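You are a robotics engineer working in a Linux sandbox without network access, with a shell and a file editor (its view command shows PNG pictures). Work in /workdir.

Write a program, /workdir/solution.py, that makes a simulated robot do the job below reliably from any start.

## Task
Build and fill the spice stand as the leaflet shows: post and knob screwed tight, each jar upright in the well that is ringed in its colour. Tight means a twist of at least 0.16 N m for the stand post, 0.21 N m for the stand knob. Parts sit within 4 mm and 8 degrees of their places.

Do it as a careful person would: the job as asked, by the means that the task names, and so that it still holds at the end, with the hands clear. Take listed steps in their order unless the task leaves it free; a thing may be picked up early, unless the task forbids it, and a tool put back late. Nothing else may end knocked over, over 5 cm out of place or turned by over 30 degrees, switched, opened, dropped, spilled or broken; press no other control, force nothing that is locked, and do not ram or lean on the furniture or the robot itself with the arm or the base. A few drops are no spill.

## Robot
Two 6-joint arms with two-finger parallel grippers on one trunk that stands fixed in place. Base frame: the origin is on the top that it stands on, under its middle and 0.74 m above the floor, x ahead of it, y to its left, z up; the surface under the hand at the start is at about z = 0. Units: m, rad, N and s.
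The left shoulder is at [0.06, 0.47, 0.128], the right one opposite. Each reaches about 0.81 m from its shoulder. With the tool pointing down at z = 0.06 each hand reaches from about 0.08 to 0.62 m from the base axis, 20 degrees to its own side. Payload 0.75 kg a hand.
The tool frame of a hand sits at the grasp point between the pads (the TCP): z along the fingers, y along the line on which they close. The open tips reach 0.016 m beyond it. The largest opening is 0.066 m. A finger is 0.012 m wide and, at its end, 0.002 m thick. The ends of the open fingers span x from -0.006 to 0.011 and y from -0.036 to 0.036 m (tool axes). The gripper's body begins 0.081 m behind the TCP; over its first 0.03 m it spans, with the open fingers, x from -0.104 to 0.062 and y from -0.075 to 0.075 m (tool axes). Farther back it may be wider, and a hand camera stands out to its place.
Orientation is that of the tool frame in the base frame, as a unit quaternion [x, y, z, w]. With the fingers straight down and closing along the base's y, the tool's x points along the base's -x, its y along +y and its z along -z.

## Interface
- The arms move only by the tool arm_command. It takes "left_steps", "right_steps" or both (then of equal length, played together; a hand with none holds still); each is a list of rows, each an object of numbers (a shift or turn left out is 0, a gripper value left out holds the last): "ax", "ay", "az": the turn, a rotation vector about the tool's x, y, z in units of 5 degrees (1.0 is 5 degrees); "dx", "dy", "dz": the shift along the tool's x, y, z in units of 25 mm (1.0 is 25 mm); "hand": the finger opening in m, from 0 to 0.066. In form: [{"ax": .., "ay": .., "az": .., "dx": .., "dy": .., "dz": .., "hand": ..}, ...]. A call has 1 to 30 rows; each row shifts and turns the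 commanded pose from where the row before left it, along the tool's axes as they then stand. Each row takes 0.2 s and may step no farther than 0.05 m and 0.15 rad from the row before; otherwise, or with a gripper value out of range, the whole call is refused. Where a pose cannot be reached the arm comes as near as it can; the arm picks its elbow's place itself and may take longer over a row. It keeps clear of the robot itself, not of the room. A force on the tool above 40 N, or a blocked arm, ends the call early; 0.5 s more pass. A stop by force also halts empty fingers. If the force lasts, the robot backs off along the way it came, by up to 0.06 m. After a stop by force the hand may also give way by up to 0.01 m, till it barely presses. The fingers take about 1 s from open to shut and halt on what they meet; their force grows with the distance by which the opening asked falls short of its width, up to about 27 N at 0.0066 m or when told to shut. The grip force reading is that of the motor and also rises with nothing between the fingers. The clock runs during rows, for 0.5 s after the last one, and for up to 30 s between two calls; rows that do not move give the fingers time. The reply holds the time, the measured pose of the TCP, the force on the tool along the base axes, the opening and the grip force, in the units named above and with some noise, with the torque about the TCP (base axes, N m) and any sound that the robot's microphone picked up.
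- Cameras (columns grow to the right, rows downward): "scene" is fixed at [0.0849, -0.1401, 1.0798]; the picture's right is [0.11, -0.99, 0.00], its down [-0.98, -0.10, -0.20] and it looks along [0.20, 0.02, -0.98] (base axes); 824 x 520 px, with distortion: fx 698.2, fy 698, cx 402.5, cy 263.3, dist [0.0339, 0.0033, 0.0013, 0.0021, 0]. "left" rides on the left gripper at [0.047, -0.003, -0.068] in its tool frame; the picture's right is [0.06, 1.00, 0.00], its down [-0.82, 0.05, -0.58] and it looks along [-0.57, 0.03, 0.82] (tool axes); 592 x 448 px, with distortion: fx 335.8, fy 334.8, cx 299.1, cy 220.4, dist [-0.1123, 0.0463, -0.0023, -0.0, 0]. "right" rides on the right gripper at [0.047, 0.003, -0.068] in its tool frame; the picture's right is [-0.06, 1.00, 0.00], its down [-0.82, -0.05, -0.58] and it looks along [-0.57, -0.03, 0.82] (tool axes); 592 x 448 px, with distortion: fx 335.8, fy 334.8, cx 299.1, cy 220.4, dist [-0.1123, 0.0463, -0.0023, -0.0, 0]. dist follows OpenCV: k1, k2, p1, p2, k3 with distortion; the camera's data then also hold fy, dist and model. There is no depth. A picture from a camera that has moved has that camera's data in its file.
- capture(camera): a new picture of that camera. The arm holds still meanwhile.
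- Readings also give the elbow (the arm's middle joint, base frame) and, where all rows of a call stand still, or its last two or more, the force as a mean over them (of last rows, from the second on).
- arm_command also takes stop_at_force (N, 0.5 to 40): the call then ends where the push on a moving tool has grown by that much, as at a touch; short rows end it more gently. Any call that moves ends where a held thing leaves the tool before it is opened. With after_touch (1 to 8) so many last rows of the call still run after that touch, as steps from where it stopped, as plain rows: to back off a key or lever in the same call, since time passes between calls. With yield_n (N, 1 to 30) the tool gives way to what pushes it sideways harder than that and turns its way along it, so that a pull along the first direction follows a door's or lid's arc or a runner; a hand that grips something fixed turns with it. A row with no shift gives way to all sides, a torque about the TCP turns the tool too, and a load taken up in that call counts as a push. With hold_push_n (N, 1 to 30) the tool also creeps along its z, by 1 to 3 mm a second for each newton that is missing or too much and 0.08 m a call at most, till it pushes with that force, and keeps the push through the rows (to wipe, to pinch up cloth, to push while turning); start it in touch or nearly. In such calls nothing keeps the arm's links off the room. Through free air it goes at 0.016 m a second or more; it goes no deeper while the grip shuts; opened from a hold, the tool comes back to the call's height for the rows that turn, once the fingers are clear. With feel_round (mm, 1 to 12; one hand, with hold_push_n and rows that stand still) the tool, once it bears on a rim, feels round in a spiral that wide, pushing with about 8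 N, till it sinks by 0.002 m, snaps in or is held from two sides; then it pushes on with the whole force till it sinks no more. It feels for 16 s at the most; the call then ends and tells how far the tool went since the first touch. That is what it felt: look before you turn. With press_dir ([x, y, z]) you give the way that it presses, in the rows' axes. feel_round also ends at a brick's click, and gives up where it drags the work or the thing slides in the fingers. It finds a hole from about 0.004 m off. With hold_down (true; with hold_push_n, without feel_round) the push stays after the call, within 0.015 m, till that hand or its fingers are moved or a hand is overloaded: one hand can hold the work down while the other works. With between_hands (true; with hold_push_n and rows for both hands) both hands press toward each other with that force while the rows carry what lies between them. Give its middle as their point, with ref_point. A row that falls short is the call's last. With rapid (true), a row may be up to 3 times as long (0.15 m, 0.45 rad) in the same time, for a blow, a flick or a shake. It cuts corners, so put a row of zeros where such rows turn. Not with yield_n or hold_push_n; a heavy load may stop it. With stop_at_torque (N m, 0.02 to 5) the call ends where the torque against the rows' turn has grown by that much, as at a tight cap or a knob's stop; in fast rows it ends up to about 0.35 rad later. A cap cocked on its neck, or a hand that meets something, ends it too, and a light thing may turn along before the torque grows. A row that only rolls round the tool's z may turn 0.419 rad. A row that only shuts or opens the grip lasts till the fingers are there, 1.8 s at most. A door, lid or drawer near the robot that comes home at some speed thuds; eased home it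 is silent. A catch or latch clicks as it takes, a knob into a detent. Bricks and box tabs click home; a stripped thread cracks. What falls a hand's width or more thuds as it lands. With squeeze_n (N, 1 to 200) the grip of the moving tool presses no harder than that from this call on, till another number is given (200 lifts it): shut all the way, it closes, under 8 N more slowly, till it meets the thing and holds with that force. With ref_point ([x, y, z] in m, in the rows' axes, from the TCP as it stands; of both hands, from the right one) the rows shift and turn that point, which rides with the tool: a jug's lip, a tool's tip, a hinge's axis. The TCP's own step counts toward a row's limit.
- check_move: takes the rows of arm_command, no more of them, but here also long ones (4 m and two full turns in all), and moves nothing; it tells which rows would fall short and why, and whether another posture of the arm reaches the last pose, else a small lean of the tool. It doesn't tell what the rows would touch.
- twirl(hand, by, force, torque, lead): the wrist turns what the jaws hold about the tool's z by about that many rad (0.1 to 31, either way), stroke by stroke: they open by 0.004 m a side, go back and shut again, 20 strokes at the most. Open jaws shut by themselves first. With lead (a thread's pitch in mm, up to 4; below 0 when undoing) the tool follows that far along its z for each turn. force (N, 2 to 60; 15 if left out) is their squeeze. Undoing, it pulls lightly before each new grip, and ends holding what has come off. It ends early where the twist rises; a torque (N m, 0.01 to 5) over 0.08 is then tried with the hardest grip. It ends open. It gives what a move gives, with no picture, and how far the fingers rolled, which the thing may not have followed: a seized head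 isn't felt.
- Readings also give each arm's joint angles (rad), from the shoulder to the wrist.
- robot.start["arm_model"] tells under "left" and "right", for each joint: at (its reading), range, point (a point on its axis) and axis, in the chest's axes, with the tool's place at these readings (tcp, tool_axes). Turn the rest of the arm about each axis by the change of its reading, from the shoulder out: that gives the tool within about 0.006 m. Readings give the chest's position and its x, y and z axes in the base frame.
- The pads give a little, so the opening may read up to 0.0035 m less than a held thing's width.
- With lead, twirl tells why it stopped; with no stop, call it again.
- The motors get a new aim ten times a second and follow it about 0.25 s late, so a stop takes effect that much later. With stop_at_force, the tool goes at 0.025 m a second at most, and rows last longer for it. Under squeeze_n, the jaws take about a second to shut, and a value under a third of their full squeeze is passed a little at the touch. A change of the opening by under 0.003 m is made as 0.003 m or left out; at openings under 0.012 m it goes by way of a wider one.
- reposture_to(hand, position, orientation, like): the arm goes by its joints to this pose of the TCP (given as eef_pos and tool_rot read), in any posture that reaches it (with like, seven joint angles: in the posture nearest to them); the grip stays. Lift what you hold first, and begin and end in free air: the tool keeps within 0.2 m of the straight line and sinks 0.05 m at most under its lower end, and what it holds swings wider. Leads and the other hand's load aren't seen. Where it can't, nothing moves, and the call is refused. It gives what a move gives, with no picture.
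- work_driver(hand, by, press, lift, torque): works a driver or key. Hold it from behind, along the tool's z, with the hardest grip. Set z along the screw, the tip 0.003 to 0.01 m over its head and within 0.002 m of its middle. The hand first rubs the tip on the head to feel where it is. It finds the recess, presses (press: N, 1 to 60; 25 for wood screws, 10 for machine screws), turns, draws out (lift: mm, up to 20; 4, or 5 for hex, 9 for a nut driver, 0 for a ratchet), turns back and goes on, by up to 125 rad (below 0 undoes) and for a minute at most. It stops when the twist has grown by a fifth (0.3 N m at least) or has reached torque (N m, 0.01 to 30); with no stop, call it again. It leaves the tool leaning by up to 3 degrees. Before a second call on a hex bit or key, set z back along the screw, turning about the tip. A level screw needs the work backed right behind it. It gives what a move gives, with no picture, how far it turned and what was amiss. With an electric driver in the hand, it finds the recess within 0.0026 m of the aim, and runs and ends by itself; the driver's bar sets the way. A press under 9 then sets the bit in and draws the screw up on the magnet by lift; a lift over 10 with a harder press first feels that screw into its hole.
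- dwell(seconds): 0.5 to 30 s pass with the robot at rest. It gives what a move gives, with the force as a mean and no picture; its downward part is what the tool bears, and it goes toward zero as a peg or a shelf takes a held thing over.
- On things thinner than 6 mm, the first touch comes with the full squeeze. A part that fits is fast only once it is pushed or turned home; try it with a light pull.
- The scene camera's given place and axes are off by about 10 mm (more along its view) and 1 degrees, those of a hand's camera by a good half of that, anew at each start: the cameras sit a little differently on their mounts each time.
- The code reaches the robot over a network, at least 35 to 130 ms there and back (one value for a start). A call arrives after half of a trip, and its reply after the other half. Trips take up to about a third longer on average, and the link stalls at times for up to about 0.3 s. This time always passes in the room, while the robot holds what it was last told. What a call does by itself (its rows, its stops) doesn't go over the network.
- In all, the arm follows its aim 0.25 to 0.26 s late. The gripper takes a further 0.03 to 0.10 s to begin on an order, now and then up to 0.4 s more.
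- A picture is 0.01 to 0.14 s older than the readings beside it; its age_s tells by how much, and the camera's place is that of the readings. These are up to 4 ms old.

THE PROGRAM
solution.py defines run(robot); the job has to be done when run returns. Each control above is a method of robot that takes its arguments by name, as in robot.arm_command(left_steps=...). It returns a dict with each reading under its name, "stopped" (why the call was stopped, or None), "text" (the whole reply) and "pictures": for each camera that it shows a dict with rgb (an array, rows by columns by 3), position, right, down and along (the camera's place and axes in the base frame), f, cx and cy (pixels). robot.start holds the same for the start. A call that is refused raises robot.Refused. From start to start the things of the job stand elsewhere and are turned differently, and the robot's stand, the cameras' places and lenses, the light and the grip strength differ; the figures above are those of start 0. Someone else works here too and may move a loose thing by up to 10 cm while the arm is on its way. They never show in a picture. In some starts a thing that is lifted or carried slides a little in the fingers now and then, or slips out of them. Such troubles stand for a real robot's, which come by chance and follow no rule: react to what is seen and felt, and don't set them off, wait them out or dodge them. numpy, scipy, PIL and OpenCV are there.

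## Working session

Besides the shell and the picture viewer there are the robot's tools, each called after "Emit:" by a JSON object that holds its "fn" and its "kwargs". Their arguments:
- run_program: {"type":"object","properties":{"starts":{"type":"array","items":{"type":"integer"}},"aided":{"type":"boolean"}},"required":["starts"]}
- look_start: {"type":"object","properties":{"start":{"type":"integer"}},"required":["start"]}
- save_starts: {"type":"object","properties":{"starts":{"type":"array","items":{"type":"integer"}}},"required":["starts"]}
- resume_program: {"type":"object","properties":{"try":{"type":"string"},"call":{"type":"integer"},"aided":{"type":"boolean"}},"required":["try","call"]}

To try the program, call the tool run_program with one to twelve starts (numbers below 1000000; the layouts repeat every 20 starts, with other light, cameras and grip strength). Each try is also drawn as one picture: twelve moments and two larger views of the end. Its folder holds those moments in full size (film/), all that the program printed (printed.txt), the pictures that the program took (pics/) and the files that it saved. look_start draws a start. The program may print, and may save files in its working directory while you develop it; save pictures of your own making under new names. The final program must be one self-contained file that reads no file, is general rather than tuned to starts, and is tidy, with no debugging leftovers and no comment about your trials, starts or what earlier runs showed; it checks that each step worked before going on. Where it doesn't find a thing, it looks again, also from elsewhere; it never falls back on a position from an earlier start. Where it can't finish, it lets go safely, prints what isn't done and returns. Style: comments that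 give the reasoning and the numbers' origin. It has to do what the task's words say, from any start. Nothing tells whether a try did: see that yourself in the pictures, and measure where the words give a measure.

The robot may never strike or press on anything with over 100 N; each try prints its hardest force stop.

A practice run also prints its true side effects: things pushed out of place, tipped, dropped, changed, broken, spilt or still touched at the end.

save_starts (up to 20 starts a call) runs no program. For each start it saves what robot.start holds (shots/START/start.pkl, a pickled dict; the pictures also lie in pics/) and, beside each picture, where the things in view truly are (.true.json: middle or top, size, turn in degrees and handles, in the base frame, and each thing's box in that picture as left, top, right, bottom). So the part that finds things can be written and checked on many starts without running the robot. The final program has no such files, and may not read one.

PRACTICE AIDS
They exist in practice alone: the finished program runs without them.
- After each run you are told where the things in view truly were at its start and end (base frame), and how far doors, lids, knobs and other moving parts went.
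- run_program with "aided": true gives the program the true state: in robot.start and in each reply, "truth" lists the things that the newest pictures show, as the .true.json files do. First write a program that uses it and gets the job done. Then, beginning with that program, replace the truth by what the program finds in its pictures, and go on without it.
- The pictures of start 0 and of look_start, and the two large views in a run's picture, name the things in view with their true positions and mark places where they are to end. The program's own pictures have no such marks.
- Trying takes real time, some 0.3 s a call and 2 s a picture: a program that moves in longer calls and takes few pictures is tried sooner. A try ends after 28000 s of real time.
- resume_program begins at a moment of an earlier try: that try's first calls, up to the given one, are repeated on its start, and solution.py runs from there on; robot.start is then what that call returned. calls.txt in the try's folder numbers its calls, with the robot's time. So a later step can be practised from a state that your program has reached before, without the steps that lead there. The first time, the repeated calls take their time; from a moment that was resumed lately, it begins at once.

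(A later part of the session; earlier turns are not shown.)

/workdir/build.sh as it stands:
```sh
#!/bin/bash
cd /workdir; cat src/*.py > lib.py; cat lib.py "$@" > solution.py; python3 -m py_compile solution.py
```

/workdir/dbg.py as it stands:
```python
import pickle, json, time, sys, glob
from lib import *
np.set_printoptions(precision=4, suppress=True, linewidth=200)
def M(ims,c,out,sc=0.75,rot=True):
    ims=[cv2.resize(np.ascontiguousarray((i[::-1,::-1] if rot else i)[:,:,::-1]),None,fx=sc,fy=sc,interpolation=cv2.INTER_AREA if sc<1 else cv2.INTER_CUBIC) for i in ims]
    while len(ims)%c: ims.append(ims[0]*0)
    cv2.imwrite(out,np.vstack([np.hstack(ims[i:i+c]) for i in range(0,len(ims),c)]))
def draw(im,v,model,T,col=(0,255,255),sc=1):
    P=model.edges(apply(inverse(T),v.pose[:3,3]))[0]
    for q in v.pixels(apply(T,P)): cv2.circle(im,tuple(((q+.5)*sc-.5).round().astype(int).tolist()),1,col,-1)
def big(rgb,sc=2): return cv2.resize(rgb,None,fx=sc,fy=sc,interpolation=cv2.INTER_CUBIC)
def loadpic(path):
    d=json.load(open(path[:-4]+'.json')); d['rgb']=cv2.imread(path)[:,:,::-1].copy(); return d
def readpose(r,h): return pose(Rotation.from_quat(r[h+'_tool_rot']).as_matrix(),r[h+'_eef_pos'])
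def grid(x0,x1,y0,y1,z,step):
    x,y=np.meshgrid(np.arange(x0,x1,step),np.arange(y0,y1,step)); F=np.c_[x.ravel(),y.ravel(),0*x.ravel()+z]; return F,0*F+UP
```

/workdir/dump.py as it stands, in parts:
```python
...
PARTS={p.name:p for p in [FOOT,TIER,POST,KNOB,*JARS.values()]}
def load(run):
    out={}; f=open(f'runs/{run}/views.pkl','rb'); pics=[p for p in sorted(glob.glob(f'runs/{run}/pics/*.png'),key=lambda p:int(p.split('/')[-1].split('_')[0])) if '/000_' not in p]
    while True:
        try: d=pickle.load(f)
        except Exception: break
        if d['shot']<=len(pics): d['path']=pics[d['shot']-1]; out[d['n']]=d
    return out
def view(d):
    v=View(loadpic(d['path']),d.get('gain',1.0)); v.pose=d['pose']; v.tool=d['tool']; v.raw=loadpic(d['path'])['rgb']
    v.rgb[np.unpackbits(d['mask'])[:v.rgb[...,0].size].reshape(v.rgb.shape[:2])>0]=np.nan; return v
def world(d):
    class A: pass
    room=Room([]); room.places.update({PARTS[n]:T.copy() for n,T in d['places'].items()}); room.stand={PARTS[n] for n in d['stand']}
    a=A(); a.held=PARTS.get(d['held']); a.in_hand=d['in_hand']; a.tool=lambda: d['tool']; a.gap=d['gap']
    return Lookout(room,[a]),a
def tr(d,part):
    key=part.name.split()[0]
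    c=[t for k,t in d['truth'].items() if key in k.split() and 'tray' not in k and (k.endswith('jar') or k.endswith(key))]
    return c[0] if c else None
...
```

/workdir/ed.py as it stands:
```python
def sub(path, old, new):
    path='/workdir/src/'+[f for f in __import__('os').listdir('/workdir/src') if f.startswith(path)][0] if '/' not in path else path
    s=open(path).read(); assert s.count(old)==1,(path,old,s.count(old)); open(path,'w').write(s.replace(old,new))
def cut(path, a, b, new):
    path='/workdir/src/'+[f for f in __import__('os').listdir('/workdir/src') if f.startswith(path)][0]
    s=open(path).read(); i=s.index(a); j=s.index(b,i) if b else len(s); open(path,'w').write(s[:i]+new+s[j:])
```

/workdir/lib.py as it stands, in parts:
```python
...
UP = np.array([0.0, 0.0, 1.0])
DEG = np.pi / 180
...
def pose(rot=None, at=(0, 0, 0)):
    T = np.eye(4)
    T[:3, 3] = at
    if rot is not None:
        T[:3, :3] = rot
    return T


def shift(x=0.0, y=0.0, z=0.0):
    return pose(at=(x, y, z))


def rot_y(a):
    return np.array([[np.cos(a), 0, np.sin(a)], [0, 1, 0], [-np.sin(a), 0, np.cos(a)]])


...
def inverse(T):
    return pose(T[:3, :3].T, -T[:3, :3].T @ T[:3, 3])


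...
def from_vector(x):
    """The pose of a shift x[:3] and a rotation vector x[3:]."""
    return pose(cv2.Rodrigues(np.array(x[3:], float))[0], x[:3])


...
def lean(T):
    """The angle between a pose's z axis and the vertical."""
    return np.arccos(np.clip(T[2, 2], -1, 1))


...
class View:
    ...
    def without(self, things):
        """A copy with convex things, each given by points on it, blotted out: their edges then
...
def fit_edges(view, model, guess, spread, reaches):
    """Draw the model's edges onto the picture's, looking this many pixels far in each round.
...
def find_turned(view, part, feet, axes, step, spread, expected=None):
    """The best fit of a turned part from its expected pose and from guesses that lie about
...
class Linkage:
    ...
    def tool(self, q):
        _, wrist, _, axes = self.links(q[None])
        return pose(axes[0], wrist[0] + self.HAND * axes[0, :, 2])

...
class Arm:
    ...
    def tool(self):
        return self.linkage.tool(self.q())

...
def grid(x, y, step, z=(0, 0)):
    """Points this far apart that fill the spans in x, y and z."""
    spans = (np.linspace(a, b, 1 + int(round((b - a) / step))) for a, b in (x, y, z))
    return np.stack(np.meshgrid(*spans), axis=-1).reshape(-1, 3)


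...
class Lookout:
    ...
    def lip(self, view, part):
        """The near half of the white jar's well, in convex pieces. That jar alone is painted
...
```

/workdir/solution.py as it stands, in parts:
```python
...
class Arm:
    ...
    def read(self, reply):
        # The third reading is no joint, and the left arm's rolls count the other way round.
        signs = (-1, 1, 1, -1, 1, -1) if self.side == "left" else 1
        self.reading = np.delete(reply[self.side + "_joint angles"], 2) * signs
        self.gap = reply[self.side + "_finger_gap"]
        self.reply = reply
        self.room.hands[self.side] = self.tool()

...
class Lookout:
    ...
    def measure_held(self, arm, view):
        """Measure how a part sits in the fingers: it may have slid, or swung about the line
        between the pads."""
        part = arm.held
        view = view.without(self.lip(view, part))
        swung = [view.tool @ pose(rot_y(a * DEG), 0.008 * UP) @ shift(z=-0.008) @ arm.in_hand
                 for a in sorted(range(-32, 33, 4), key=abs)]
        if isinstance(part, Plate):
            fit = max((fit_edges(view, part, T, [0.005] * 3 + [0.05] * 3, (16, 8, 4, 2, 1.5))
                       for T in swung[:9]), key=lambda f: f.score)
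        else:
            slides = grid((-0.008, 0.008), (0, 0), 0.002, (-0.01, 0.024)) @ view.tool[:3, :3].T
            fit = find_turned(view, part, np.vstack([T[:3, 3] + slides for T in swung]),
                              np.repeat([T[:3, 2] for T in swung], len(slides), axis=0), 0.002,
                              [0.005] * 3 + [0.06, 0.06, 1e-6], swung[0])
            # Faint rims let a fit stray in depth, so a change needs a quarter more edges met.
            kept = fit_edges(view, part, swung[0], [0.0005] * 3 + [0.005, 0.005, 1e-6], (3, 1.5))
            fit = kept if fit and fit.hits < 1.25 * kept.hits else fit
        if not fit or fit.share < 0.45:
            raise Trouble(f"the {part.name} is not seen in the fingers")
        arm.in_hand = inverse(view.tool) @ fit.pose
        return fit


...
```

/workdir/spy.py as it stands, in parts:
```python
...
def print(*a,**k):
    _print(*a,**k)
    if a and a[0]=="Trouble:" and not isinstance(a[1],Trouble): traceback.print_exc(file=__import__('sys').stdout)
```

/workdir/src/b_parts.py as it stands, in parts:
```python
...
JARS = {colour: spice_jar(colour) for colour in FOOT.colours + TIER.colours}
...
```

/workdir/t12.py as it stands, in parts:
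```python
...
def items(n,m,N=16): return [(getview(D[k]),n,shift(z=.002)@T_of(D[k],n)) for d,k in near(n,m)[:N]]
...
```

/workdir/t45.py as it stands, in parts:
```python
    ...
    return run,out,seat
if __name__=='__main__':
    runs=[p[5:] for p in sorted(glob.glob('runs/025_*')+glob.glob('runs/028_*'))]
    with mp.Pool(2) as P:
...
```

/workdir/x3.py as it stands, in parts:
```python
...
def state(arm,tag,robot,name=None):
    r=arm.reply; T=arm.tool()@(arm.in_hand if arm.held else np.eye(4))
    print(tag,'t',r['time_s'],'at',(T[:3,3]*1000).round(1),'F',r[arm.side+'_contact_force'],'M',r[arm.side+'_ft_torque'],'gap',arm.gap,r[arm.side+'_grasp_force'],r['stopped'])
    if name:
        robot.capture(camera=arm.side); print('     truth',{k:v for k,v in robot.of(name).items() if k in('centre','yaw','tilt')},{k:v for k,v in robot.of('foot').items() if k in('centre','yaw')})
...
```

View /workdir/v_a.png

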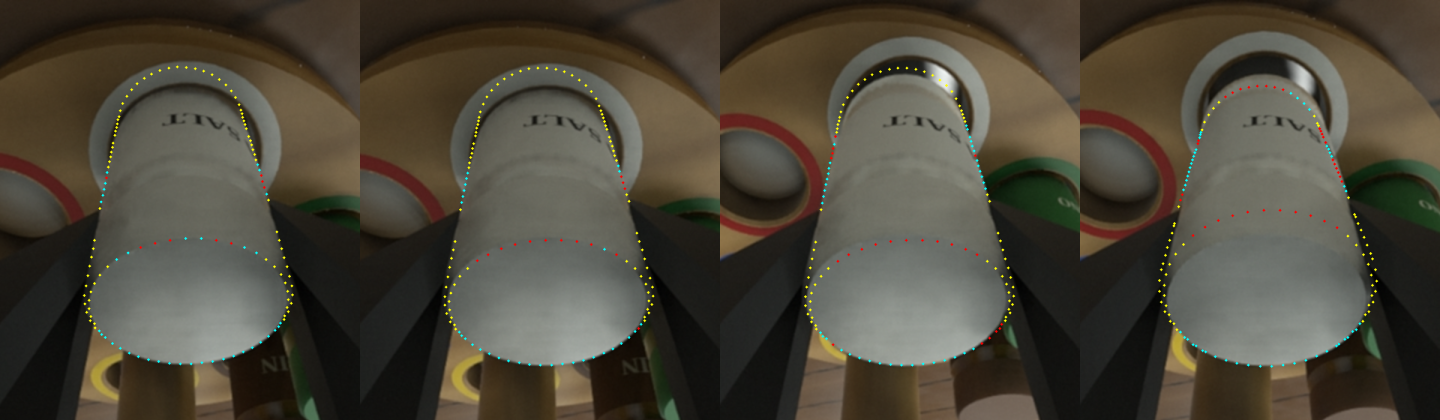

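```bash
cd /workdir && cat > t47.py <<'E'
from dump import *
import multiprocessing as mp, lib
W=JARS['white']
def both(L,a,view):
    part=a.held; view=view.without(L.lip(view,part))
    swung=[view.tool@pose(rot_y(x*DEG),0.008*UP)@shift(z=-0.008)@a.in_hand for x in sorted(range(-32,33,4),key=abs)]
    slides=lib.grid((-0.008,0.008),(0,0),0.002,(-0.01,0.024))@view.tool[:3,:3].T
    fit=find_turned(view,part,np.vstack([T[:3,3]+slides for T in swung]),np.repeat([T[:3,2] for T in swung],len(slides),axis=0),0.002,[0.005]*3+[0.06,0.06,1e-6],swung[0])
    return fit,fit_edges(view,part,swung[0],[0.0005]*3+[0.005,0.005,1e-6],(3,1.5))
V={'free':lambda f,k:False,'s8':lambda f,k:f.score<k.score+8,'s14':lambda f,k:f.score<k.score+14,'sh.06':lambda f,k:f.share<k.share+0.06,'sh.12':lambda f,k:f.share<k.share+0.12}
def job(run):
    D=load(run); out={k:[] for k in V}; prev=None; rng=np.random.default_rng(0)
    for n in sorted(D):
        d=D[n]; part=PARTS.get(d['held'])
        if part is not W: prev=None; continue
        if prev is not part: ps=[d['in_hand']@from_vector(rng.normal(size=6)*np.r_[[0.0005]*3,[0.005]*3]) for i in range(3)]; state={k:list(ps) for k in V}
        prev=part
        v=view(d); L,a=world(d); t=tr(d,part)
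        for k,rule in V.items():
          for i in range(3):
            a.in_hand=state[k][i]; f,kept=both(L,a,v)
            if not f: out[k].append(20); continue
            f=kept if rule(f,kept) else f
            state[k][i]=inverse(v.tool)@f.pose; out[k].append(abs(lean(f.pose)/DEG-t['tilt']))
    return run,out
if __name__=='__main__':
    runs=[p[5:] for p in sorted(glob.glob('runs/025_*')+glob.glob('runs/028_*'))]
    with mp.Pool(2) as P: R=P.map(job,runs)
    for k in V:
        E=np.concatenate([o[k] for _,o in R]); print(k,len(E),'>2:',(E>2).sum(),'>4:',(E>4).sum(),'>8:',(E>8).sum(),'none',(E==20).sum(),[(r[-3:],int((np.array(o[k])>4).sum())) for r,o in R if max(o[k])>4])
E
time OMP_NUM_THREADS=1 python3 t47.py
```

```text
free 459 >2: 20 >4: 7 >8: 0 none 0 [('124', 1), ('139', 3), ('149', 3)]
s8 459 >2: 0 >4: 0 >8: 0 none 0 []
s14 459 >2: 15 >4: 2 >8: 0 none 0 [('149', 2)]
sh.06 459 >2: 1 >4: 1 >8: 0 none 0 [('139', 1)]
sh.12 459 >2: 17 >4: 0 >8: 0 none 0 []
real	3m30.188s
user	5m25.456s
sys	0m0.581s
```

```bash
cd /workdir && python3 - <<'E'
from ed import *
sub('g_','so a change needs a quarter more edges met.','so a change must fit clearly better.')
sub('g_','fit.hits < 1.25 * kept.hits','fit.score < kept.score + 8')
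s=open('t43.py').read()
i=s.index("V={"); j=s.index("\n",i)
open('t43.py','w').write(s[:i]+"V={'new':old}"+s[j:])
E
./build.sh; OMP_NUM_THREADS=1 python3 t43.py; awk 'length>100' solution.py; rm -rf src_c; cp -r src src_c; md5sum solution.py
```

```text
black jar   n= 62 | new xy 1.3/2.0 z 0.4/0.8 t 0.4/1
blue jar    n= 77 | new xy 1.3/2.2 z 0.3/1.1 t 0.3/1
brown jar   n= 69 | new xy 1.4/2.7 z 0.4/1.3 t 0.3/1
green jar   n= 81 | new xy 1.4/3.9 z 0.5/2.3 t 0.3/1
knob        n= 66 | new xy 0.6/1.4 z 0.3/1.1 t 0.3/1
orange jar  n= 63 | new xy 1.3/2.1 z 0.4/1.0 t 0.5/1
pink jar    n= 64 | new xy 1.3/2.7 z 0.5/1.8 t 0.4/1
post        n= 83 | new xy 0.5/2.1 z 0.3/0.8 t 0.5/1
purple jar  n= 59 | new xy 1.1/2.5 z 0.3/0.9 t 0.3/1
red jar     n= 75 | new xy 1.4/3.0 z 0.5/2.8 t 0.4/1
teal jar    n= 70 | new xy 1.2/2.5 z 0.4/1.1 t 0.4/1
white jar   n=150 | new xy 1.3/4.6 z 0.4/1.1 t 0.5/2
yellow jar  n= 72 | new xy 1.3/2.2 z 0.4/1.6 t 0.4/1
8c38c16b008325bea7be34b61fa3f3bb  solution.py
```

Emit:
{"fn": "run_program", "kwargs": {"starts": [200,201,202,203,204,205,206,207,208,209]}}

```text
start 200: the program ran to its end; ended at 1177 s after 696 calls; force stops 0; side effects: none; picture: runs/029_start200/film.png
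truly, at the start (base frame, m): spice stand foot middle [0.332, -0.112, 0.022], turned -86.0 degrees; spice tier middle [0.34, -0.457, 0.014], turned -69.0 degrees; green oregano jar middle [0.322, 0.128, 0.042], turned -6.0 degrees; white sea salt jar middle [0.247, 0.2, 0.042], turned 1.0 degrees; red paprika jar middle [0.397, 0.056, 0.042], turned 8.0 degrees; blue thyme jar middle [0.322, 0.272, 0.042], turned 15.0 degrees; yellow mustard jar middle [0.397, 0.2, 0.042], turned -6.0 degrees; brown cumin jar middle [0.247, 0.056, 0.042], turned 1.0 degrees; orange cayenne jar middle [0.247, 0.272, 0.042], turned 8.0 degrees; purple sage jar middle [0.322, 0.056, 0.042], turned 15.0 degrees; black allspice jar middle [0.247, 0.128, 0.042], turned -6.0 degrees; teal parsley jar middle [0.397, 0.272, 0.042], turned 1.0 degrees; pink ginger jar middle [0.322, 0.2, 0.042], turned 8.0 degrees; stand post middle [0.404, -0.321, 0.074], turned -94.0 degrees; stand knob middle [0.294, -0.314, 0.023], turned -94.0 degrees; spice leaflet middle [0.604, -0.095, 0.133], turned -86.0 degrees
truly, at the end (base frame, m): spice stand foot middle [0.329, -0.113, 0.022], turned -85.0 degrees; spice tier middle [0.329, -0.113, 0.143], turned -83.0 degrees; green oregano jar middle [0.336, -0.178, 0.048], turned -50.0 degrees; white sea salt jar middle [0.389, -0.141, 0.048], turned -12.0 degrees; blue thyme jar middle [0.324, -0.049, 0.048], turned -43.0 degrees; yellow mustard jar middle [0.27, -0.087, 0.048], turned -110.0 degrees; brown cumin jar middle [0.276, -0.15, 0.048], turned -118.0 degrees; orange cayenne jar middle [0.387, -0.105, 0.176], turned -98.0 degrees; purple sage jar middle [0.341, -0.057, 0.176], turned -60.0 degrees; black allspice jar middle [0.28, -0.087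, 0.176], turned -20.0 degrees; teal parsley jar middle [0.288, -0.151, 0.176], turned -134.0 degrees; pink ginger jar middle [0.354, -0.164, 0.176], turned -83.0 degrees; stand knob middle [0.329, -0.113, 0.172], turned -95.0 degrees; cream parts tray middle [0.342, -0.417, 0.01], turned -94.0 degrees; pale blue jar tray middle [0.322, 0.164, 0.006], turned -90.0 degrees
The stand is built and filled.

start 201: the program ran to its end; ended at 1276 s after 729 calls; force stops 0; side effects: none; picture: runs/029_start201/film.png
truly, at the start (base frame, m): spice stand foot middle [0.332, -0.112, 0.022], turned -86.0 degrees; spice tier middle [0.335, -0.466, 0.014], turned -58.0 degrees; green oregano jar middle [0.33, 0.132, 0.042], turned -7.0 degrees; white sea salt jar middle [0.256, 0.206, 0.042], turned 0.0 degrees; red paprika jar middle [0.404, 0.059, 0.042], turned 7.0 degrees; blue thyme jar middle [0.333, 0.276, 0.042], turned 14.0 degrees; yellow mustard jar middle [0.406, 0.203, 0.042], turned -7.0 degrees; brown cumin jar middle [0.254, 0.062, 0.042], turned 0.0 degrees; orange cayenne jar middle [0.258, 0.278, 0.042], turned 7.0 degrees; purple sage jar middle [0.329, 0.06, 0.042], turned 14.0 degrees; black allspice jar middle [0.255, 0.134, 0.042], turned -7.0 degrees; teal parsley jar middle [0.408, 0.275, 0.042], turned 0.0 degrees; pink ginger jar middle [0.331, 0.204, 0.042], turned 7.0 degrees; stand post middle [0.373, -0.32, 0.074], turned -83.0 degrees; pale blue jar tray middle [0.331, 0.168, 0.006], turned -91.0 degrees; spice leaflet middle [0.603, -0.09, 0.133], turned -89.0 degrees
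truly, at the end (base frame, m): spice stand foot middle [0.329, -0.113, 0.022], turned -85.0 degrees; spice tier middle [0.329, -0.112, 0.143], turned -85.0 degrees; green oregano jar middle [0.336, -0.178, 0.048], turned -110.0 degrees; white sea salt jar middle [0.389, -0.139, 0.048], turned 105.0 degrees; yellow mustard jar middle [0.27, -0.086, 0.048], turned 24.0 degrees; brown cumin jar middle [0.276, -0.15, 0.048], turned -43.0 degrees; orange cayenne jar middle [0.386, -0.107, 0.176], turned -99.0 degrees; purple sage jar middle [0.343, -0.057, 0.176], turned -60.0 degrees; black allspice jar middle [0.281, -0.084, 0.176], turned -23.0 degrees; teal parsley jar middle [0.287, -0.149, 0.176], turned -75.0 degrees; pink ginger jar middle [0.352, -0.164, 0.176], turned -22.0 degrees; stand knob middle [0.329, -0.113, 0.172], turned -87.0 degrees; cream parts tray middle [0.331, -0.426, 0.01], turned -83.0 degrees; pale blue jar tray middle [0.331, 0.168, 0.006], turned -91.0 degrees
The stand is built and filled.

start 202: the program ran to its end; ended at 1473 s after 895 calls; force stops 4, the hardest at 47 N; side effects: none; picture: runs/029_start202/film.png
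truly, at the start (base frame, m): spice stand foot middle [0.332, -0.112, 0.022], turned -86.0 degrees; spice tier middle [0.335, -0.446, 0.014], turned -56.0 degrees; green oregano jar middle [0.311, 0.172, 0.042], turned 3.0 degrees; white sea salt jar middle [0.226, 0.232, 0.042], turned 10.0 degrees; red paprika jar middle [0.396, 0.112, 0.042], turned 17.0 degrees; blue thyme jar middle [0.289, 0.315, 0.042], turned 24.0 degrees; yellow mustard jar middle [0.374, 0.255, 0.042], turned 3.0 degrees; brown cumin jar middle [0.247, 0.09, 0.042], turned 10.0 degrees; orange cayenne jar middle [0.215, 0.303, 0.042], turned 17.0 degrees; purple sage jar middle [0.322, 0.101, 0.042], turned 24.0 degrees; black allspice jar middle [0.237, 0.161, 0.042], turned 3.0 degrees; teal parsley jar middle [0.363, 0.326, 0.042], turned 10.0 degrees; pink ginger jar middle [0.3, 0.243, 0.042], turned 17.0 degrees; stand post middle [0.368, -0.3, 0.074], turned -81.0 degrees; stand knob middle [0.26, -0.317, 0.023], turned -81.0 degrees; spice leaflet middle [0.603, -0.099, 0.133], turned -88.0 degrees
truly, at the end (base frame, m): spice stand foot middle [0.325, -0.113, 0.022], turned -81.0 degrees; spice tier middle [0.325, -0.112, 0.143], turned -80.0 degrees; green oregano jar middle [0.335, -0.177, 0.048], turned -37.0 degrees; white sea salt jar middle [0.386, -0.136, 0.048], turned -30.0 degrees; blue thyme jar middle [0.314, -0.048, 0.048], turned -30.0 degrees; yellow mustard jar middle [0.263, -0.09, 0.048], turned -12.0 degrees; brown cumin jar middle [0.274, -0.153, 0.048], turned -44.0 degrees; orange cayenne jar middle [0.382, -0.102, 0.176], turned -57.0 degrees; purple sage jar middle [0.332, -0.057, 0.176], turned -19.0 degrees; black allspice jar middle [0.273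, -0.089, 0.176], turned -14.0 degrees; teal parsley jar middle [0.286, -0.153, 0.176], turned -80.0 degrees; pink ginger jar middle [0.352, -0.162, 0.176], turned -29.0 degrees; stand knob middle [0.325, -0.113, 0.172], turned -98.0 degrees; cream parts tray middle [0.329, -0.407, 0.01], turned -81.0 degrees; pale blue jar tray middle [0.305, 0.208, 0.006], turned -81.0 degrees
Trouble: the fingers stand 0 mm apart: they don't hold the green jar
Trouble: not where expected: yellow jar
Trouble: the tier doesn't go down into its place
The stand is built and filled.

start 203: the program ran to its end; ended at 1115 s after 669 calls; force stops 0; side effects: none; picture: runs/029_start203/film.png
truly, at the start (base frame, m): spice stand foot middle [0.332, -0.062, 0.022], turned -86.0 degrees; spice tier middle [0.333, -0.392, 0.014], turned -69.0 degrees; green oregano jar middle [0.333, 0.2, 0.042], turned 0.0 degrees; white sea salt jar middle [0.251, 0.264, 0.042], turned 7.0 degrees; red paprika jar middle [0.416, 0.137, 0.042], turned 14.0 degrees; blue thyme jar middle [0.317, 0.343, 0.042], turned 21.0 degrees; yellow mustard jar middle [0.4, 0.28, 0.042], turned 0.0 degrees; brown cumin jar middle [0.267, 0.121, 0.042], turned 7.0 degrees; orange cayenne jar middle [0.243, 0.335, 0.042], turned 14.0 degrees; purple sage jar middle [0.341, 0.129, 0.042], turned 21.0 degrees; black allspice jar middle [0.259, 0.192, 0.042], turned 0.0 degrees; teal parsley jar middle [0.392, 0.352, 0.042], turned 7.0 degrees; pink ginger jar middle [0.325, 0.272, 0.042], turned 14.0 degrees; stand post middle [0.399, -0.256, 0.074], turned -94.0 degrees; stand knob middle [0.289, -0.248, 0.023], turned -94.0 degrees; pale blue jar tray middle [0.329, 0.236, 0.006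], turned -84.0 degrees
truly, at the end (base frame, m): spice stand foot middle [0.329, -0.062, 0.022], turned -85.0 degrees; spice tier middle [0.329, -0.062, 0.143], turned -83.0 degrees; red paprika jar middle [0.384, -0.026, 0.048], turned -59.0 degrees; yellow mustard jar middle [0.269, -0.036, 0.048], turned 16.0 degrees; brown cumin jar middle [0.276, -0.1, 0.048], turned -36.0 degrees; orange cayenne jar middle [0.386, -0.056, 0.176], turned 45.0 degrees; purple sage jar middle [0.34, -0.007, 0.176], turned -23.0 degrees; black allspice jar middle [0.28, -0.035, 0.176], turned -15.0 degrees; teal parsley jar middle [0.288, -0.102, 0.176], turned -67.0 degrees; pink ginger jar middle [0.354, -0.113, 0.176], turned -151.0 degrees; stand knob middle [0.329, -0.062, 0.172], turned -95.0 degrees; cream parts tray middle [0.336, -0.352, 0.01], turned -94.0 degrees; pale blue jar tray middle [0.329, 0.236, 0.006], turned -84.0 degrees
The stand is built and filled.

start 204: the program ran to its end; ended at 1340 s after 859 calls; force stops 0; side effects: none; picture: runs/029_start204/film.png
truly, at the start (base frame, m): spice stand foot middle [0.332, -0.062, 0.022], turned -86.0 degrees; spice tier middle [0.33, -0.396, 0.014], turned -63.0 degrees; green oregano jar middle [0.34, 0.226, 0.042], turned -4.0 degrees; white sea salt jar middle [0.262, 0.295, 0.042], turned 3.0 degrees; red paprika jar middle [0.418, 0.158, 0.042], turned 10.0 degrees; blue thyme jar middle [0.334, 0.37, 0.042], turned 17.0 degrees; yellow mustard jar middle [0.412, 0.302, 0.042], turned -4.0 degrees; brown cumin jar middle [0.268, 0.151, 0.042], turned 3.0 degrees; orange cayenne jar middle [0.259, 0.367, 0.042], turned 10.0 degrees; purple sage jar middle [0.343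, 0.154, 0.042], turned 17.0 degrees; black allspice jar middle [0.265, 0.223, 0.042], turned -4.0 degrees; teal parsley jar middle [0.409, 0.373, 0.042], turned 3.0 degrees; pink ginger jar middle [0.337, 0.298, 0.042], turned 10.0 degrees; stand post middle [0.38, -0.254, 0.074], turned -88.0 degrees; stand knob middle [0.27, -0.258, 0.023], turned -88.0 degrees; pale blue jar tray middle [0.338, 0.262, 0.006], turned -88.0 degrees
truly, at the end (base frame, m): spice stand foot middle [0.331, -0.063, 0.022], turned -86.0 degrees; spice tier middle [0.332, -0.064, 0.143], turned -90.0 degrees; blue thyme jar middle [0.328, 0.002, 0.048], turned -43.0 degrees; yellow mustard jar middle [0.273, -0.035, 0.048], turned -20.0 degrees; brown cumin jar middle [0.278, -0.1, 0.048], turned -42.0 degrees; orange cayenne jar middle [0.389, -0.063, 0.176], turned -65.0 degrees; purple sage jar middle [0.349, -0.011, 0.176], turned -43.0 degrees; black allspice jar middle [0.286, -0.032, 0.176], turned -19.0 degrees; teal parsley jar middle [0.285, -0.097, 0.176], turned -58.0 degrees; pink ginger jar middle [0.35, -0.117, 0.176], turned -140.0 degrees; stand knob middle [0.331, -0.063, 0.172], turned -169.0 degrees; cream parts tray middle [0.328, -0.356, 0.01], turned -88.0 degrees; pale blue jar tray middle [0.338, 0.262, 0.006], turned -88.0 degrees
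The stand is built and filled.

start 205: the program ran to its end; ended at 1323 s after 788 calls; force stops 0; side effects: none; picture: runs/029_start205/film.png
truly, at the start (base frame, m): spice stand foot middle [0.332, -0.112, 0.022], turned -86.0 degrees; spice tier middle [0.333, -0.449, 0.014], turned -70.0 degrees; green oregano jar middle [0.33, 0.139, 0.042], turned -4.0 degrees; white sea salt jar middle [0.253, 0.209, 0.042], turned 3.0 degrees; red paprika jar middle [0.408, 0.07, 0.042], turned 10.0 degrees; blue thyme jar middle [0.325, 0.283, 0.042], turned 17.0 degrees; yellow mustard jar middle [0.403, 0.214, 0.042], turned -4.0 degrees; brown cumin jar middle [0.258, 0.065, 0.042], turned 3.0 degrees; orange cayenne jar middle [0.25, 0.281, 0.042], turned 10.0 degrees; purple sage jar middle [0.333, 0.067, 0.042], turned 17.0 degrees; black allspice jar middle [0.255, 0.137, 0.042], turned -4.0 degrees; teal parsley jar middle [0.4, 0.286, 0.042], turned 3.0 degrees; pink ginger jar middle [0.328, 0.211, 0.042], turned 10.0 degrees; stand post middle [0.399, -0.314, 0.074], turned -95.0 degrees; stand knob middle [0.29, -0.305, 0.023], turned -95.0 degrees; pale blue jar tray middle [0.329, 0.175, 0.006], turned -88.0 degrees
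truly, at the end (base frame, m): spice stand foot middle [0.33, -0.113, 0.022], turned -85.0 degrees; spice tier middle [0.33, -0.112, 0.143], turned -84.0 degrees; green oregano jar middle [0.336, -0.178, 0.048], turned -110.0 degrees; white sea salt jar middle [0.389, -0.14, 0.048], turned 79.0 degrees; blue thyme jar middle [0.325, -0.048, 0.048], turned -48.0 degrees; yellow mustard jar middle [0.27, -0.086, 0.048], turned -108.0 degrees; brown cumin jar middle [0.276, -0.15, 0.048], turned -40.0 degrees; orange cayenne jar middle [0.387, -0.107, 0.176], turned -36.0 degrees; purple sage jar middle [0.342, -0.055, 0.176], turned -28.0 degrees; black allspice jar middle [0.281, -0.083, 0.176], turned -20.0 degrees; teal parsley jar middle [0.288, -0.15, 0.176], turned -87.0 degrees; pink ginger jar middle [0.353, -0.164, 0.176], turned 6.0 degrees; stand knob middle [0.33, -0.113, 0.172], turned -100.0 degrees; cream parts tray middle [0.336, -0.409, 0.01], turned -95.0 degrees; pale blue jar tray middle [0.329, 0.175, 0.006], turned -88.0 degrees
Trouble: the left arm was stopped on its way: stopped in row 3 (left hand): the held thing left the tool; the commanded pose is now the measured one
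Trouble: the left arm was stopped on its way: stopped in row 3 (left hand): the held thing left the tool; the commanded pose is now the measured one
The stand is built and filled.

start 206: the program ran to its end; ended at 1385 s after 789 calls; force stops 0; side effects: none; picture: runs/029_start206/film.png
truly, at the start (base frame, m): spice stand foot middle [0.332, -0.112, 0.022], turned -86.0 degrees; spice tier middle [0.333, -0.438, 0.014], turned -65.0 degrees; green oregano jar middle [0.311, 0.156, 0.042], turned 1.0 degrees; white sea salt jar middle [0.228, 0.219, 0.042], turned 8.0 degrees; red paprika jar middle [0.394, 0.093, 0.042], turned 15.0 degrees; blue thyme jar middle [0.294, 0.299, 0.042], turned 22.0 degrees; yellow mustard jar middle [0.377, 0.236, 0.042], turned 1.0 degrees; brown cumin jar middle [0.244, 0.076, 0.042], turned 8.0 degrees; orange cayenne jar middle [0.22, 0.291, 0.042], turned 15.0 degrees; purple sage jar middle [0.319, 0.085, 0.042], turned 22.0 degrees; black allspice jar middle [0.236, 0.147, 0.042], turned 1.0 degrees; teal parsley jar middle [0.369, 0.308, 0.042], turned 8.0 degrees; pink ginger jar middle [0.303, 0.228, 0.042], turned 15.0 degrees; stand post middle [0.389, -0.298, 0.074], turned -90.0 degrees; stand knob middle [0.279, -0.298, 0.023], turned -90.0 degrees; pale blue jar tray middle [0.307, 0.192, 0.006], turned -83.0 degrees
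truly, at the end (base frame, m): spice stand foot middle [0.329, -0.112, 0.022], turned -85.0 degrees; spice tier middle [0.329, -0.112, 0.143], turned -86.0 degrees; green oregano jar middle [0.336, -0.177, 0.048], turned -60.0 degrees; white sea salt jar middle [0.39, -0.14, 0.048], turned 96.0 degrees; blue thyme jar middle [0.324, -0.047, 0.048], turned -80.0 degrees; yellow mustard jar middle [0.27, -0.086, 0.048], turned -105.0 degrees; brown cumin jar middle [0.276, -0.149, 0.048], turned -50.0 degrees; orange cayenne jar middle [0.386, -0.107, 0.176], turned -78.0 degrees; purple sage jar middle [0.343, -0.056, 0.176], turned -22.0 degrees; black allspice jar middle [0.28, -0.082, 0.176], turned 5.0 degrees; teal parsley jar middle [0.286, -0.148, 0.176], turned -127.0 degrees; pink ginger jar middle [0.351, -0.164, 0.176], turned -88.0 degrees; stand knob middle [0.329, -0.112, 0.172], turned -95.0 degrees; cream parts tray middle [0.333, -0.398, 0.01], turned -90.0 degrees; pale blue jar tray middle [0.307, 0.192, 0.006], turned -83.0 degrees
Trouble: not where expected: white jar
Trouble: the fingers stand 0 mm apart: they don't hold the white jar
Trouble: the left arm was stopped on its way: stopped in row 5 (left hand): the held thing left the tool; the commanded pose is now the measured one
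The stand is built and filled.

start 207: the program ran to its end; ended at 1310 s after 781 calls; force stops 0; side effects: none; picture: runs/029_start207/film.png
truly, at the start (base frame, m): spice stand foot middle [0.332, -0.112, 0.022], turned -86.0 degrees; spice tier middle [0.338, -0.443, 0.014], turned -59.0 degrees; green oregano jar middle [0.334, 0.129, 0.042], turned -6.0 degrees; white sea salt jar middle [0.259, 0.201, 0.042], turned 1.0 degrees; red paprika jar middle [0.409, 0.057, 0.042], turned 8.0 degrees; blue thyme jar middle [0.334, 0.273, 0.042], turned 15.0 degrees; yellow mustard jar middle [0.409, 0.201, 0.042], turned -6.0 degrees; brown cumin jar middle [0.259, 0.057, 0.042], turned 1.0 degrees; orange cayenne jar middle [0.259, 0.273, 0.042], turned 8.0 degrees; purple sage jar middle [0.334, 0.057, 0.042], turned 15.0 degrees; black allspice jar middle [0.259, 0.129, 0.042], turned -6.0 degrees; teal parsley jar middle [0.409, 0.273, 0.042], turned 1.0 degrees; pink ginger jar middle [0.334, 0.201, 0.042], turned 8.0 degrees; stand post middle [0.377, -0.298, 0.074], turned -84.0 degrees; pale blue jar tray middle [0.334, 0.165, 0.006], turned -90.0 degrees; spice leaflet middle [0.603, -0.048, 0.133], turned -88.0 degrees
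truly, at the end (base frame, m): spice stand foot middle [0.331, -0.113, 0.022], turned -86.0 degrees; spice tier middle [0.331, -0.112, 0.143], turned -84.0 degrees; green oregano jar middle [0.336, -0.178, 0.048], turned -126.0 degrees; white sea salt jar middle [0.391, -0.141, 0.048], turned 91.0 degrees; yellow mustard jar middle [0.271, -0.084, 0.048], turned -111.0 degrees; brown cumin jar middle [0.276, -0.149, 0.048], turned -43.0 degrees; orange cayenne jar middle [0.388, -0.105, 0.176], turned -36.0 degrees; purple sage jar middle [0.342, -0.057, 0.176], turned -15.0 degrees; black allspice jar middle [0.28, -0.084, 0.176], turned -7.0 degrees; teal parsley jar middle [0.289, -0.15, 0.176], turned -104.0 degrees; pink ginger jar middle [0.354, -0.163, 0.176], turned -21.0 degrees; stand knob middle [0.331, -0.113, 0.172], turned 119.0 degrees; cream parts tray middle [0.334, -0.404, 0.01], turned -84.0 degrees; pale blue jar tray middle [0.334, 0.165, 0.006], turned -90.0 degrees
Trouble: the right arm found no clear way
The stand is built and filled.

start 208: the program ran to its end; ended at 1906 s after 975 calls; force stops 0; side effects: none; picture: runs/029_start208/film.png
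truly, at the start (base frame, m): spice stand foot middle [0.332, -0.112, 0.022], turned -86.0 degrees; spice tier middle [0.339, -0.444, 0.014], turned -64.0 degrees; green oregano jar middle [0.315, 0.163, 0.042], turned -1.0 degrees; white sea salt jar middle [0.234, 0.228, 0.042], turned 6.0 degrees; red paprika jar middle [0.396, 0.098, 0.042], turned 13.0 degrees; blue thyme jar middle [0.302, 0.307, 0.042], turned 20.0 degrees; yellow mustard jar middle [0.383, 0.242, 0.042], turned -1.0 degrees; brown cumin jar middle [0.247, 0.085, 0.042], turned 6.0 degrees; orange cayenne jar middle [0.227, 0.3, 0.042], turned 13.0 degrees; purple sage jar middle [0.321, 0.092, 0.042], turned 20.0 degrees; black allspice jar middle [0.24, 0.157, 0.042], turned -1.0 degrees; teal parsley jar middle [0.377, 0.313, 0.042], turned 6.0 degrees; pink ginger jar middle [0.309, 0.235, 0.042], turned 13.0 degrees; stand post middle [0.393, -0.303, 0.074], turned -89.0 degrees; pale blue jar tray middle [0.312, 0.199, 0.006], turned -85.0 degrees; spice leaflet middle [0.602, -0.1, 0.133], turned -86.0 degrees
truly, at the end (base frame, m): spice stand foot middle [0.332, -0.111, 0.022], turned -87.0 degrees; spice tier middle [0.332, -0.11, 0.143], turned -88.0 degrees; green oregano jar middle [0.335, -0.176, 0.048], turned -60.0 degrees; white sea salt jar middle [0.391, -0.141, 0.048], turned 21.0 degrees; red paprika jar middle [0.388, -0.076, 0.048], turned -61.0 degrees; blue thyme jar middle [0.33, -0.046, 0.048], turned -39.0 degrees; yellow mustard jar middle [0.274, -0.082, 0.048], turned -16.0 degrees; brown cumin jar middle [0.277, -0.146, 0.048], turned -38.0 degrees; orange cayenne jar middle [0.389, -0.107, 0.176], turned -91.0 degrees; purple sage jar middle [0.347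, -0.056, 0.176], turned 19.0 degrees; black allspice jar middle [0.286, -0.077, 0.176], turned 175.0 degrees; teal parsley jar middle [0.288, -0.145, 0.176], turned -129.0 degrees; pink ginger jar middle [0.353, -0.163, 0.176], turned -64.0 degrees; stand post middle [0.332, -0.111, 0.098], turned -61.0 degrees; stand knob middle [0.332, -0.111, 0.172], turned 110.0 degrees; cream parts tray middle [0.339, -0.404, 0.01], turned -89.0 degrees
Trouble: not where expected: black jar
Trouble: the black jar is not seen in its place
Trouble: need at least one array to concatenate
Trouble: the black jar is not to be found
The stand is built and filled.

start 209: the program ran to its end; ended at 1261 s after 802 calls; force stops 1, the hardest at 42 N; side effects: none; picture: runs/029_start209/film.png
truly, at the start (base frame, m): spice stand foot middle [0.332, -0.112, 0.022], turned -86.0 degrees; spice tier middle [0.339, -0.449, 0.014], turned -64.0 degrees; green oregano jar middle [0.332, 0.162, 0.042], turned 1.0 degrees; white sea salt jar middle [0.249, 0.225, 0.042], turned 8.0 degrees; red paprika jar middle [0.415, 0.099, 0.042], turned 15.0 degrees; blue thyme jar middle [0.315, 0.305, 0.042], turned 22.0 degrees; yellow mustard jar middle [0.398, 0.242, 0.042], turned 1.0 degrees; brown cumin jar middle [0.266, 0.082, 0.042], turned 8.0 degrees; orange cayenne jar middle [0.241, 0.296, 0.042], turned 15.0 degrees; purple sage jar middle [0.34, 0.09, 0.042], turned 22.0 degrees; black allspice jar middle [0.257, 0.153, 0.042], turned 1.0 degrees; teal parsley jar middle [0.39, 0.313, 0.042], turned 8.0 degrees; pink ginger jar middle [0.323, 0.233, 0.042], turned 15.0 degrees; stand post middle [0.392, -0.308, 0.074], turned -89.0 degrees; stand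 knob middle [0.282, -0.31, 0.023], turned -89.0 degrees; pale blue jar tray middle [0.328, 0.197, 0.006], turned -83.0 degrees
truly, at the end (base frame, m): spice stand foot middle [0.332, -0.112, 0.022], turned -86.0 degrees; spice tier middle [0.332, -0.112, 0.143], turned -84.0 degrees; green oregano jar middle [0.337, -0.177, 0.048], turned -16.0 degrees; white sea salt jar middle [0.39, -0.141, 0.048], turned -8.0 degrees; blue thyme jar middle [0.327, -0.047, 0.048], turned -36.0 degrees; yellow mustard jar middle [0.273, -0.084, 0.048], turned -105.0 degrees; brown cumin jar middle [0.277, -0.147, 0.048], turned -23.0 degrees; orange cayenne jar middle [0.39, -0.105, 0.176], turned -30.0 degrees; purple sage jar middle [0.345, -0.056, 0.176], turned -9.0 degrees; black allspice jar middle [0.284, -0.084, 0.176], turned -29.0 degrees; teal parsley jar middle [0.29, -0.149, 0.176], turned -69.0 degrees; pink ginger jar middle [0.356, -0.163, 0.176], turned -17.0 degrees; stand knob middle [0.332, -0.112, 0.172], turned -89.0 degrees; cream parts tray middle [0.339, -0.409, 0.01], turned -89.0 degrees; pale blue jar tray middle [0.328, 0.197, 0.006], turned -83.0 degrees
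Trouble: the tier is 0 mm and 5 degrees off
The stand is built and filled.
```

View /workdir/runs/029_start202/film.png

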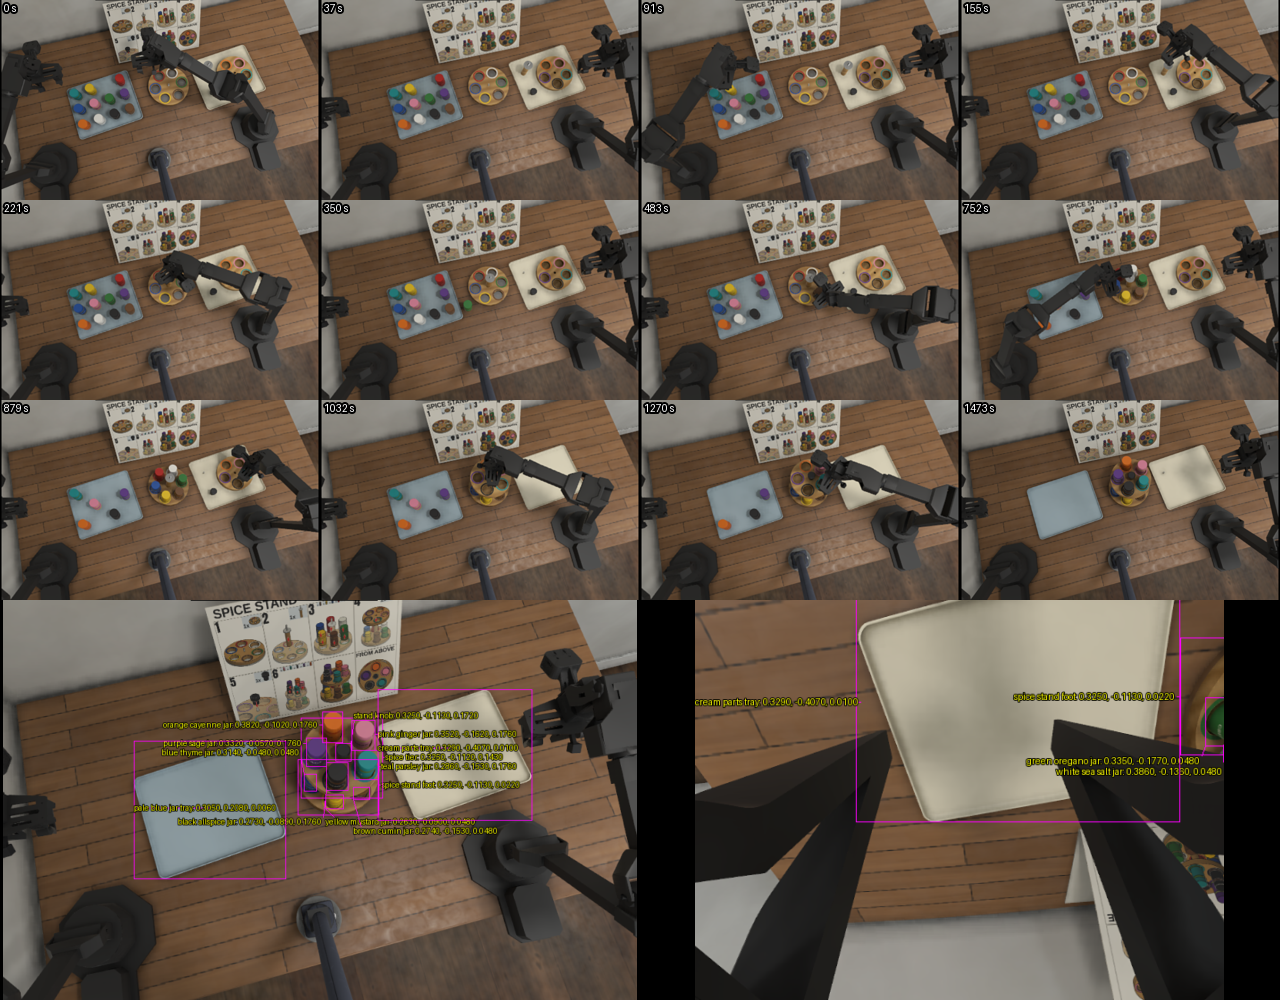

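```bash
cd /workdir; cp solution.py sol_029.py; ls runs/029_start202; grep -v -E 's (arm_command|capture)$' runs/029_start202/calls.txt | head -30; echo; grep -v -E 's (arm_command|capture)$' runs/029_start209/calls.txt | head; echo; grep -v -E 's (arm_command|capture)$' runs/029_start208/calls.txt | head -20; ls runs/029_start202/pics | tail -3; cat runs/029_start202/pics/$(ls runs/029_start202/pics | tail -2 | head -1)
```

```text
calls.txt
film
film.png
pics
printed.txt
solution.py
2 3.3 s reposture_to
4 7.3 s reposture_to
173 289.2 s reposture_to
209 367.9 s dwell
210 369.1 s dwell
213 373.0 s reposture_to
339 594.7 s dwell
341 598.0 s dwell
523 859.7 s dwell
524 860.8 s dwell
527 867.8 s reposture_to
682 1095.8 s reposture_to

2 3.8 s reposture_to
4 7.1 s reposture_to
185 285.1 s reposture_to
425 673.1 s dwell
426 674.2 s dwell
429 681.6 s reposture_to
600 909.2 s reposture_to

2 4.1 s reposture_to
4 7.5 s reposture_to
169 304.3 s reposture_to
521 881.2 s reposture_to
532 911.8 s dwell
533 912.9 s dwell
710 1229.6 s dwell
712 1233.2 s dwell
726 1276.5 s dwell
727 1277.7 s dwell
859 1664.0 s dwell
860 1665.2 s dwell
951_left.png
954_right.json
954_right.png
{"position": [0.2338, -0.2343, 0.4038], "right": [-0.7545, 0.6527, -0.0692], "down": [0.457, 0.598, 0.6585], "along": [0.4711, 0.4652, -0.7495], "f": 335.8, "cx": 299.1, "cy": 220.4, "fy": 334.8, "dist": [-0.1123, 0.0463, -0.0023, -0.0, 0], "model": "radial", "age_s": 0.122}
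```

```bash
cd /workdir && ./build.sh spy.py
```

```text
(no output)
```

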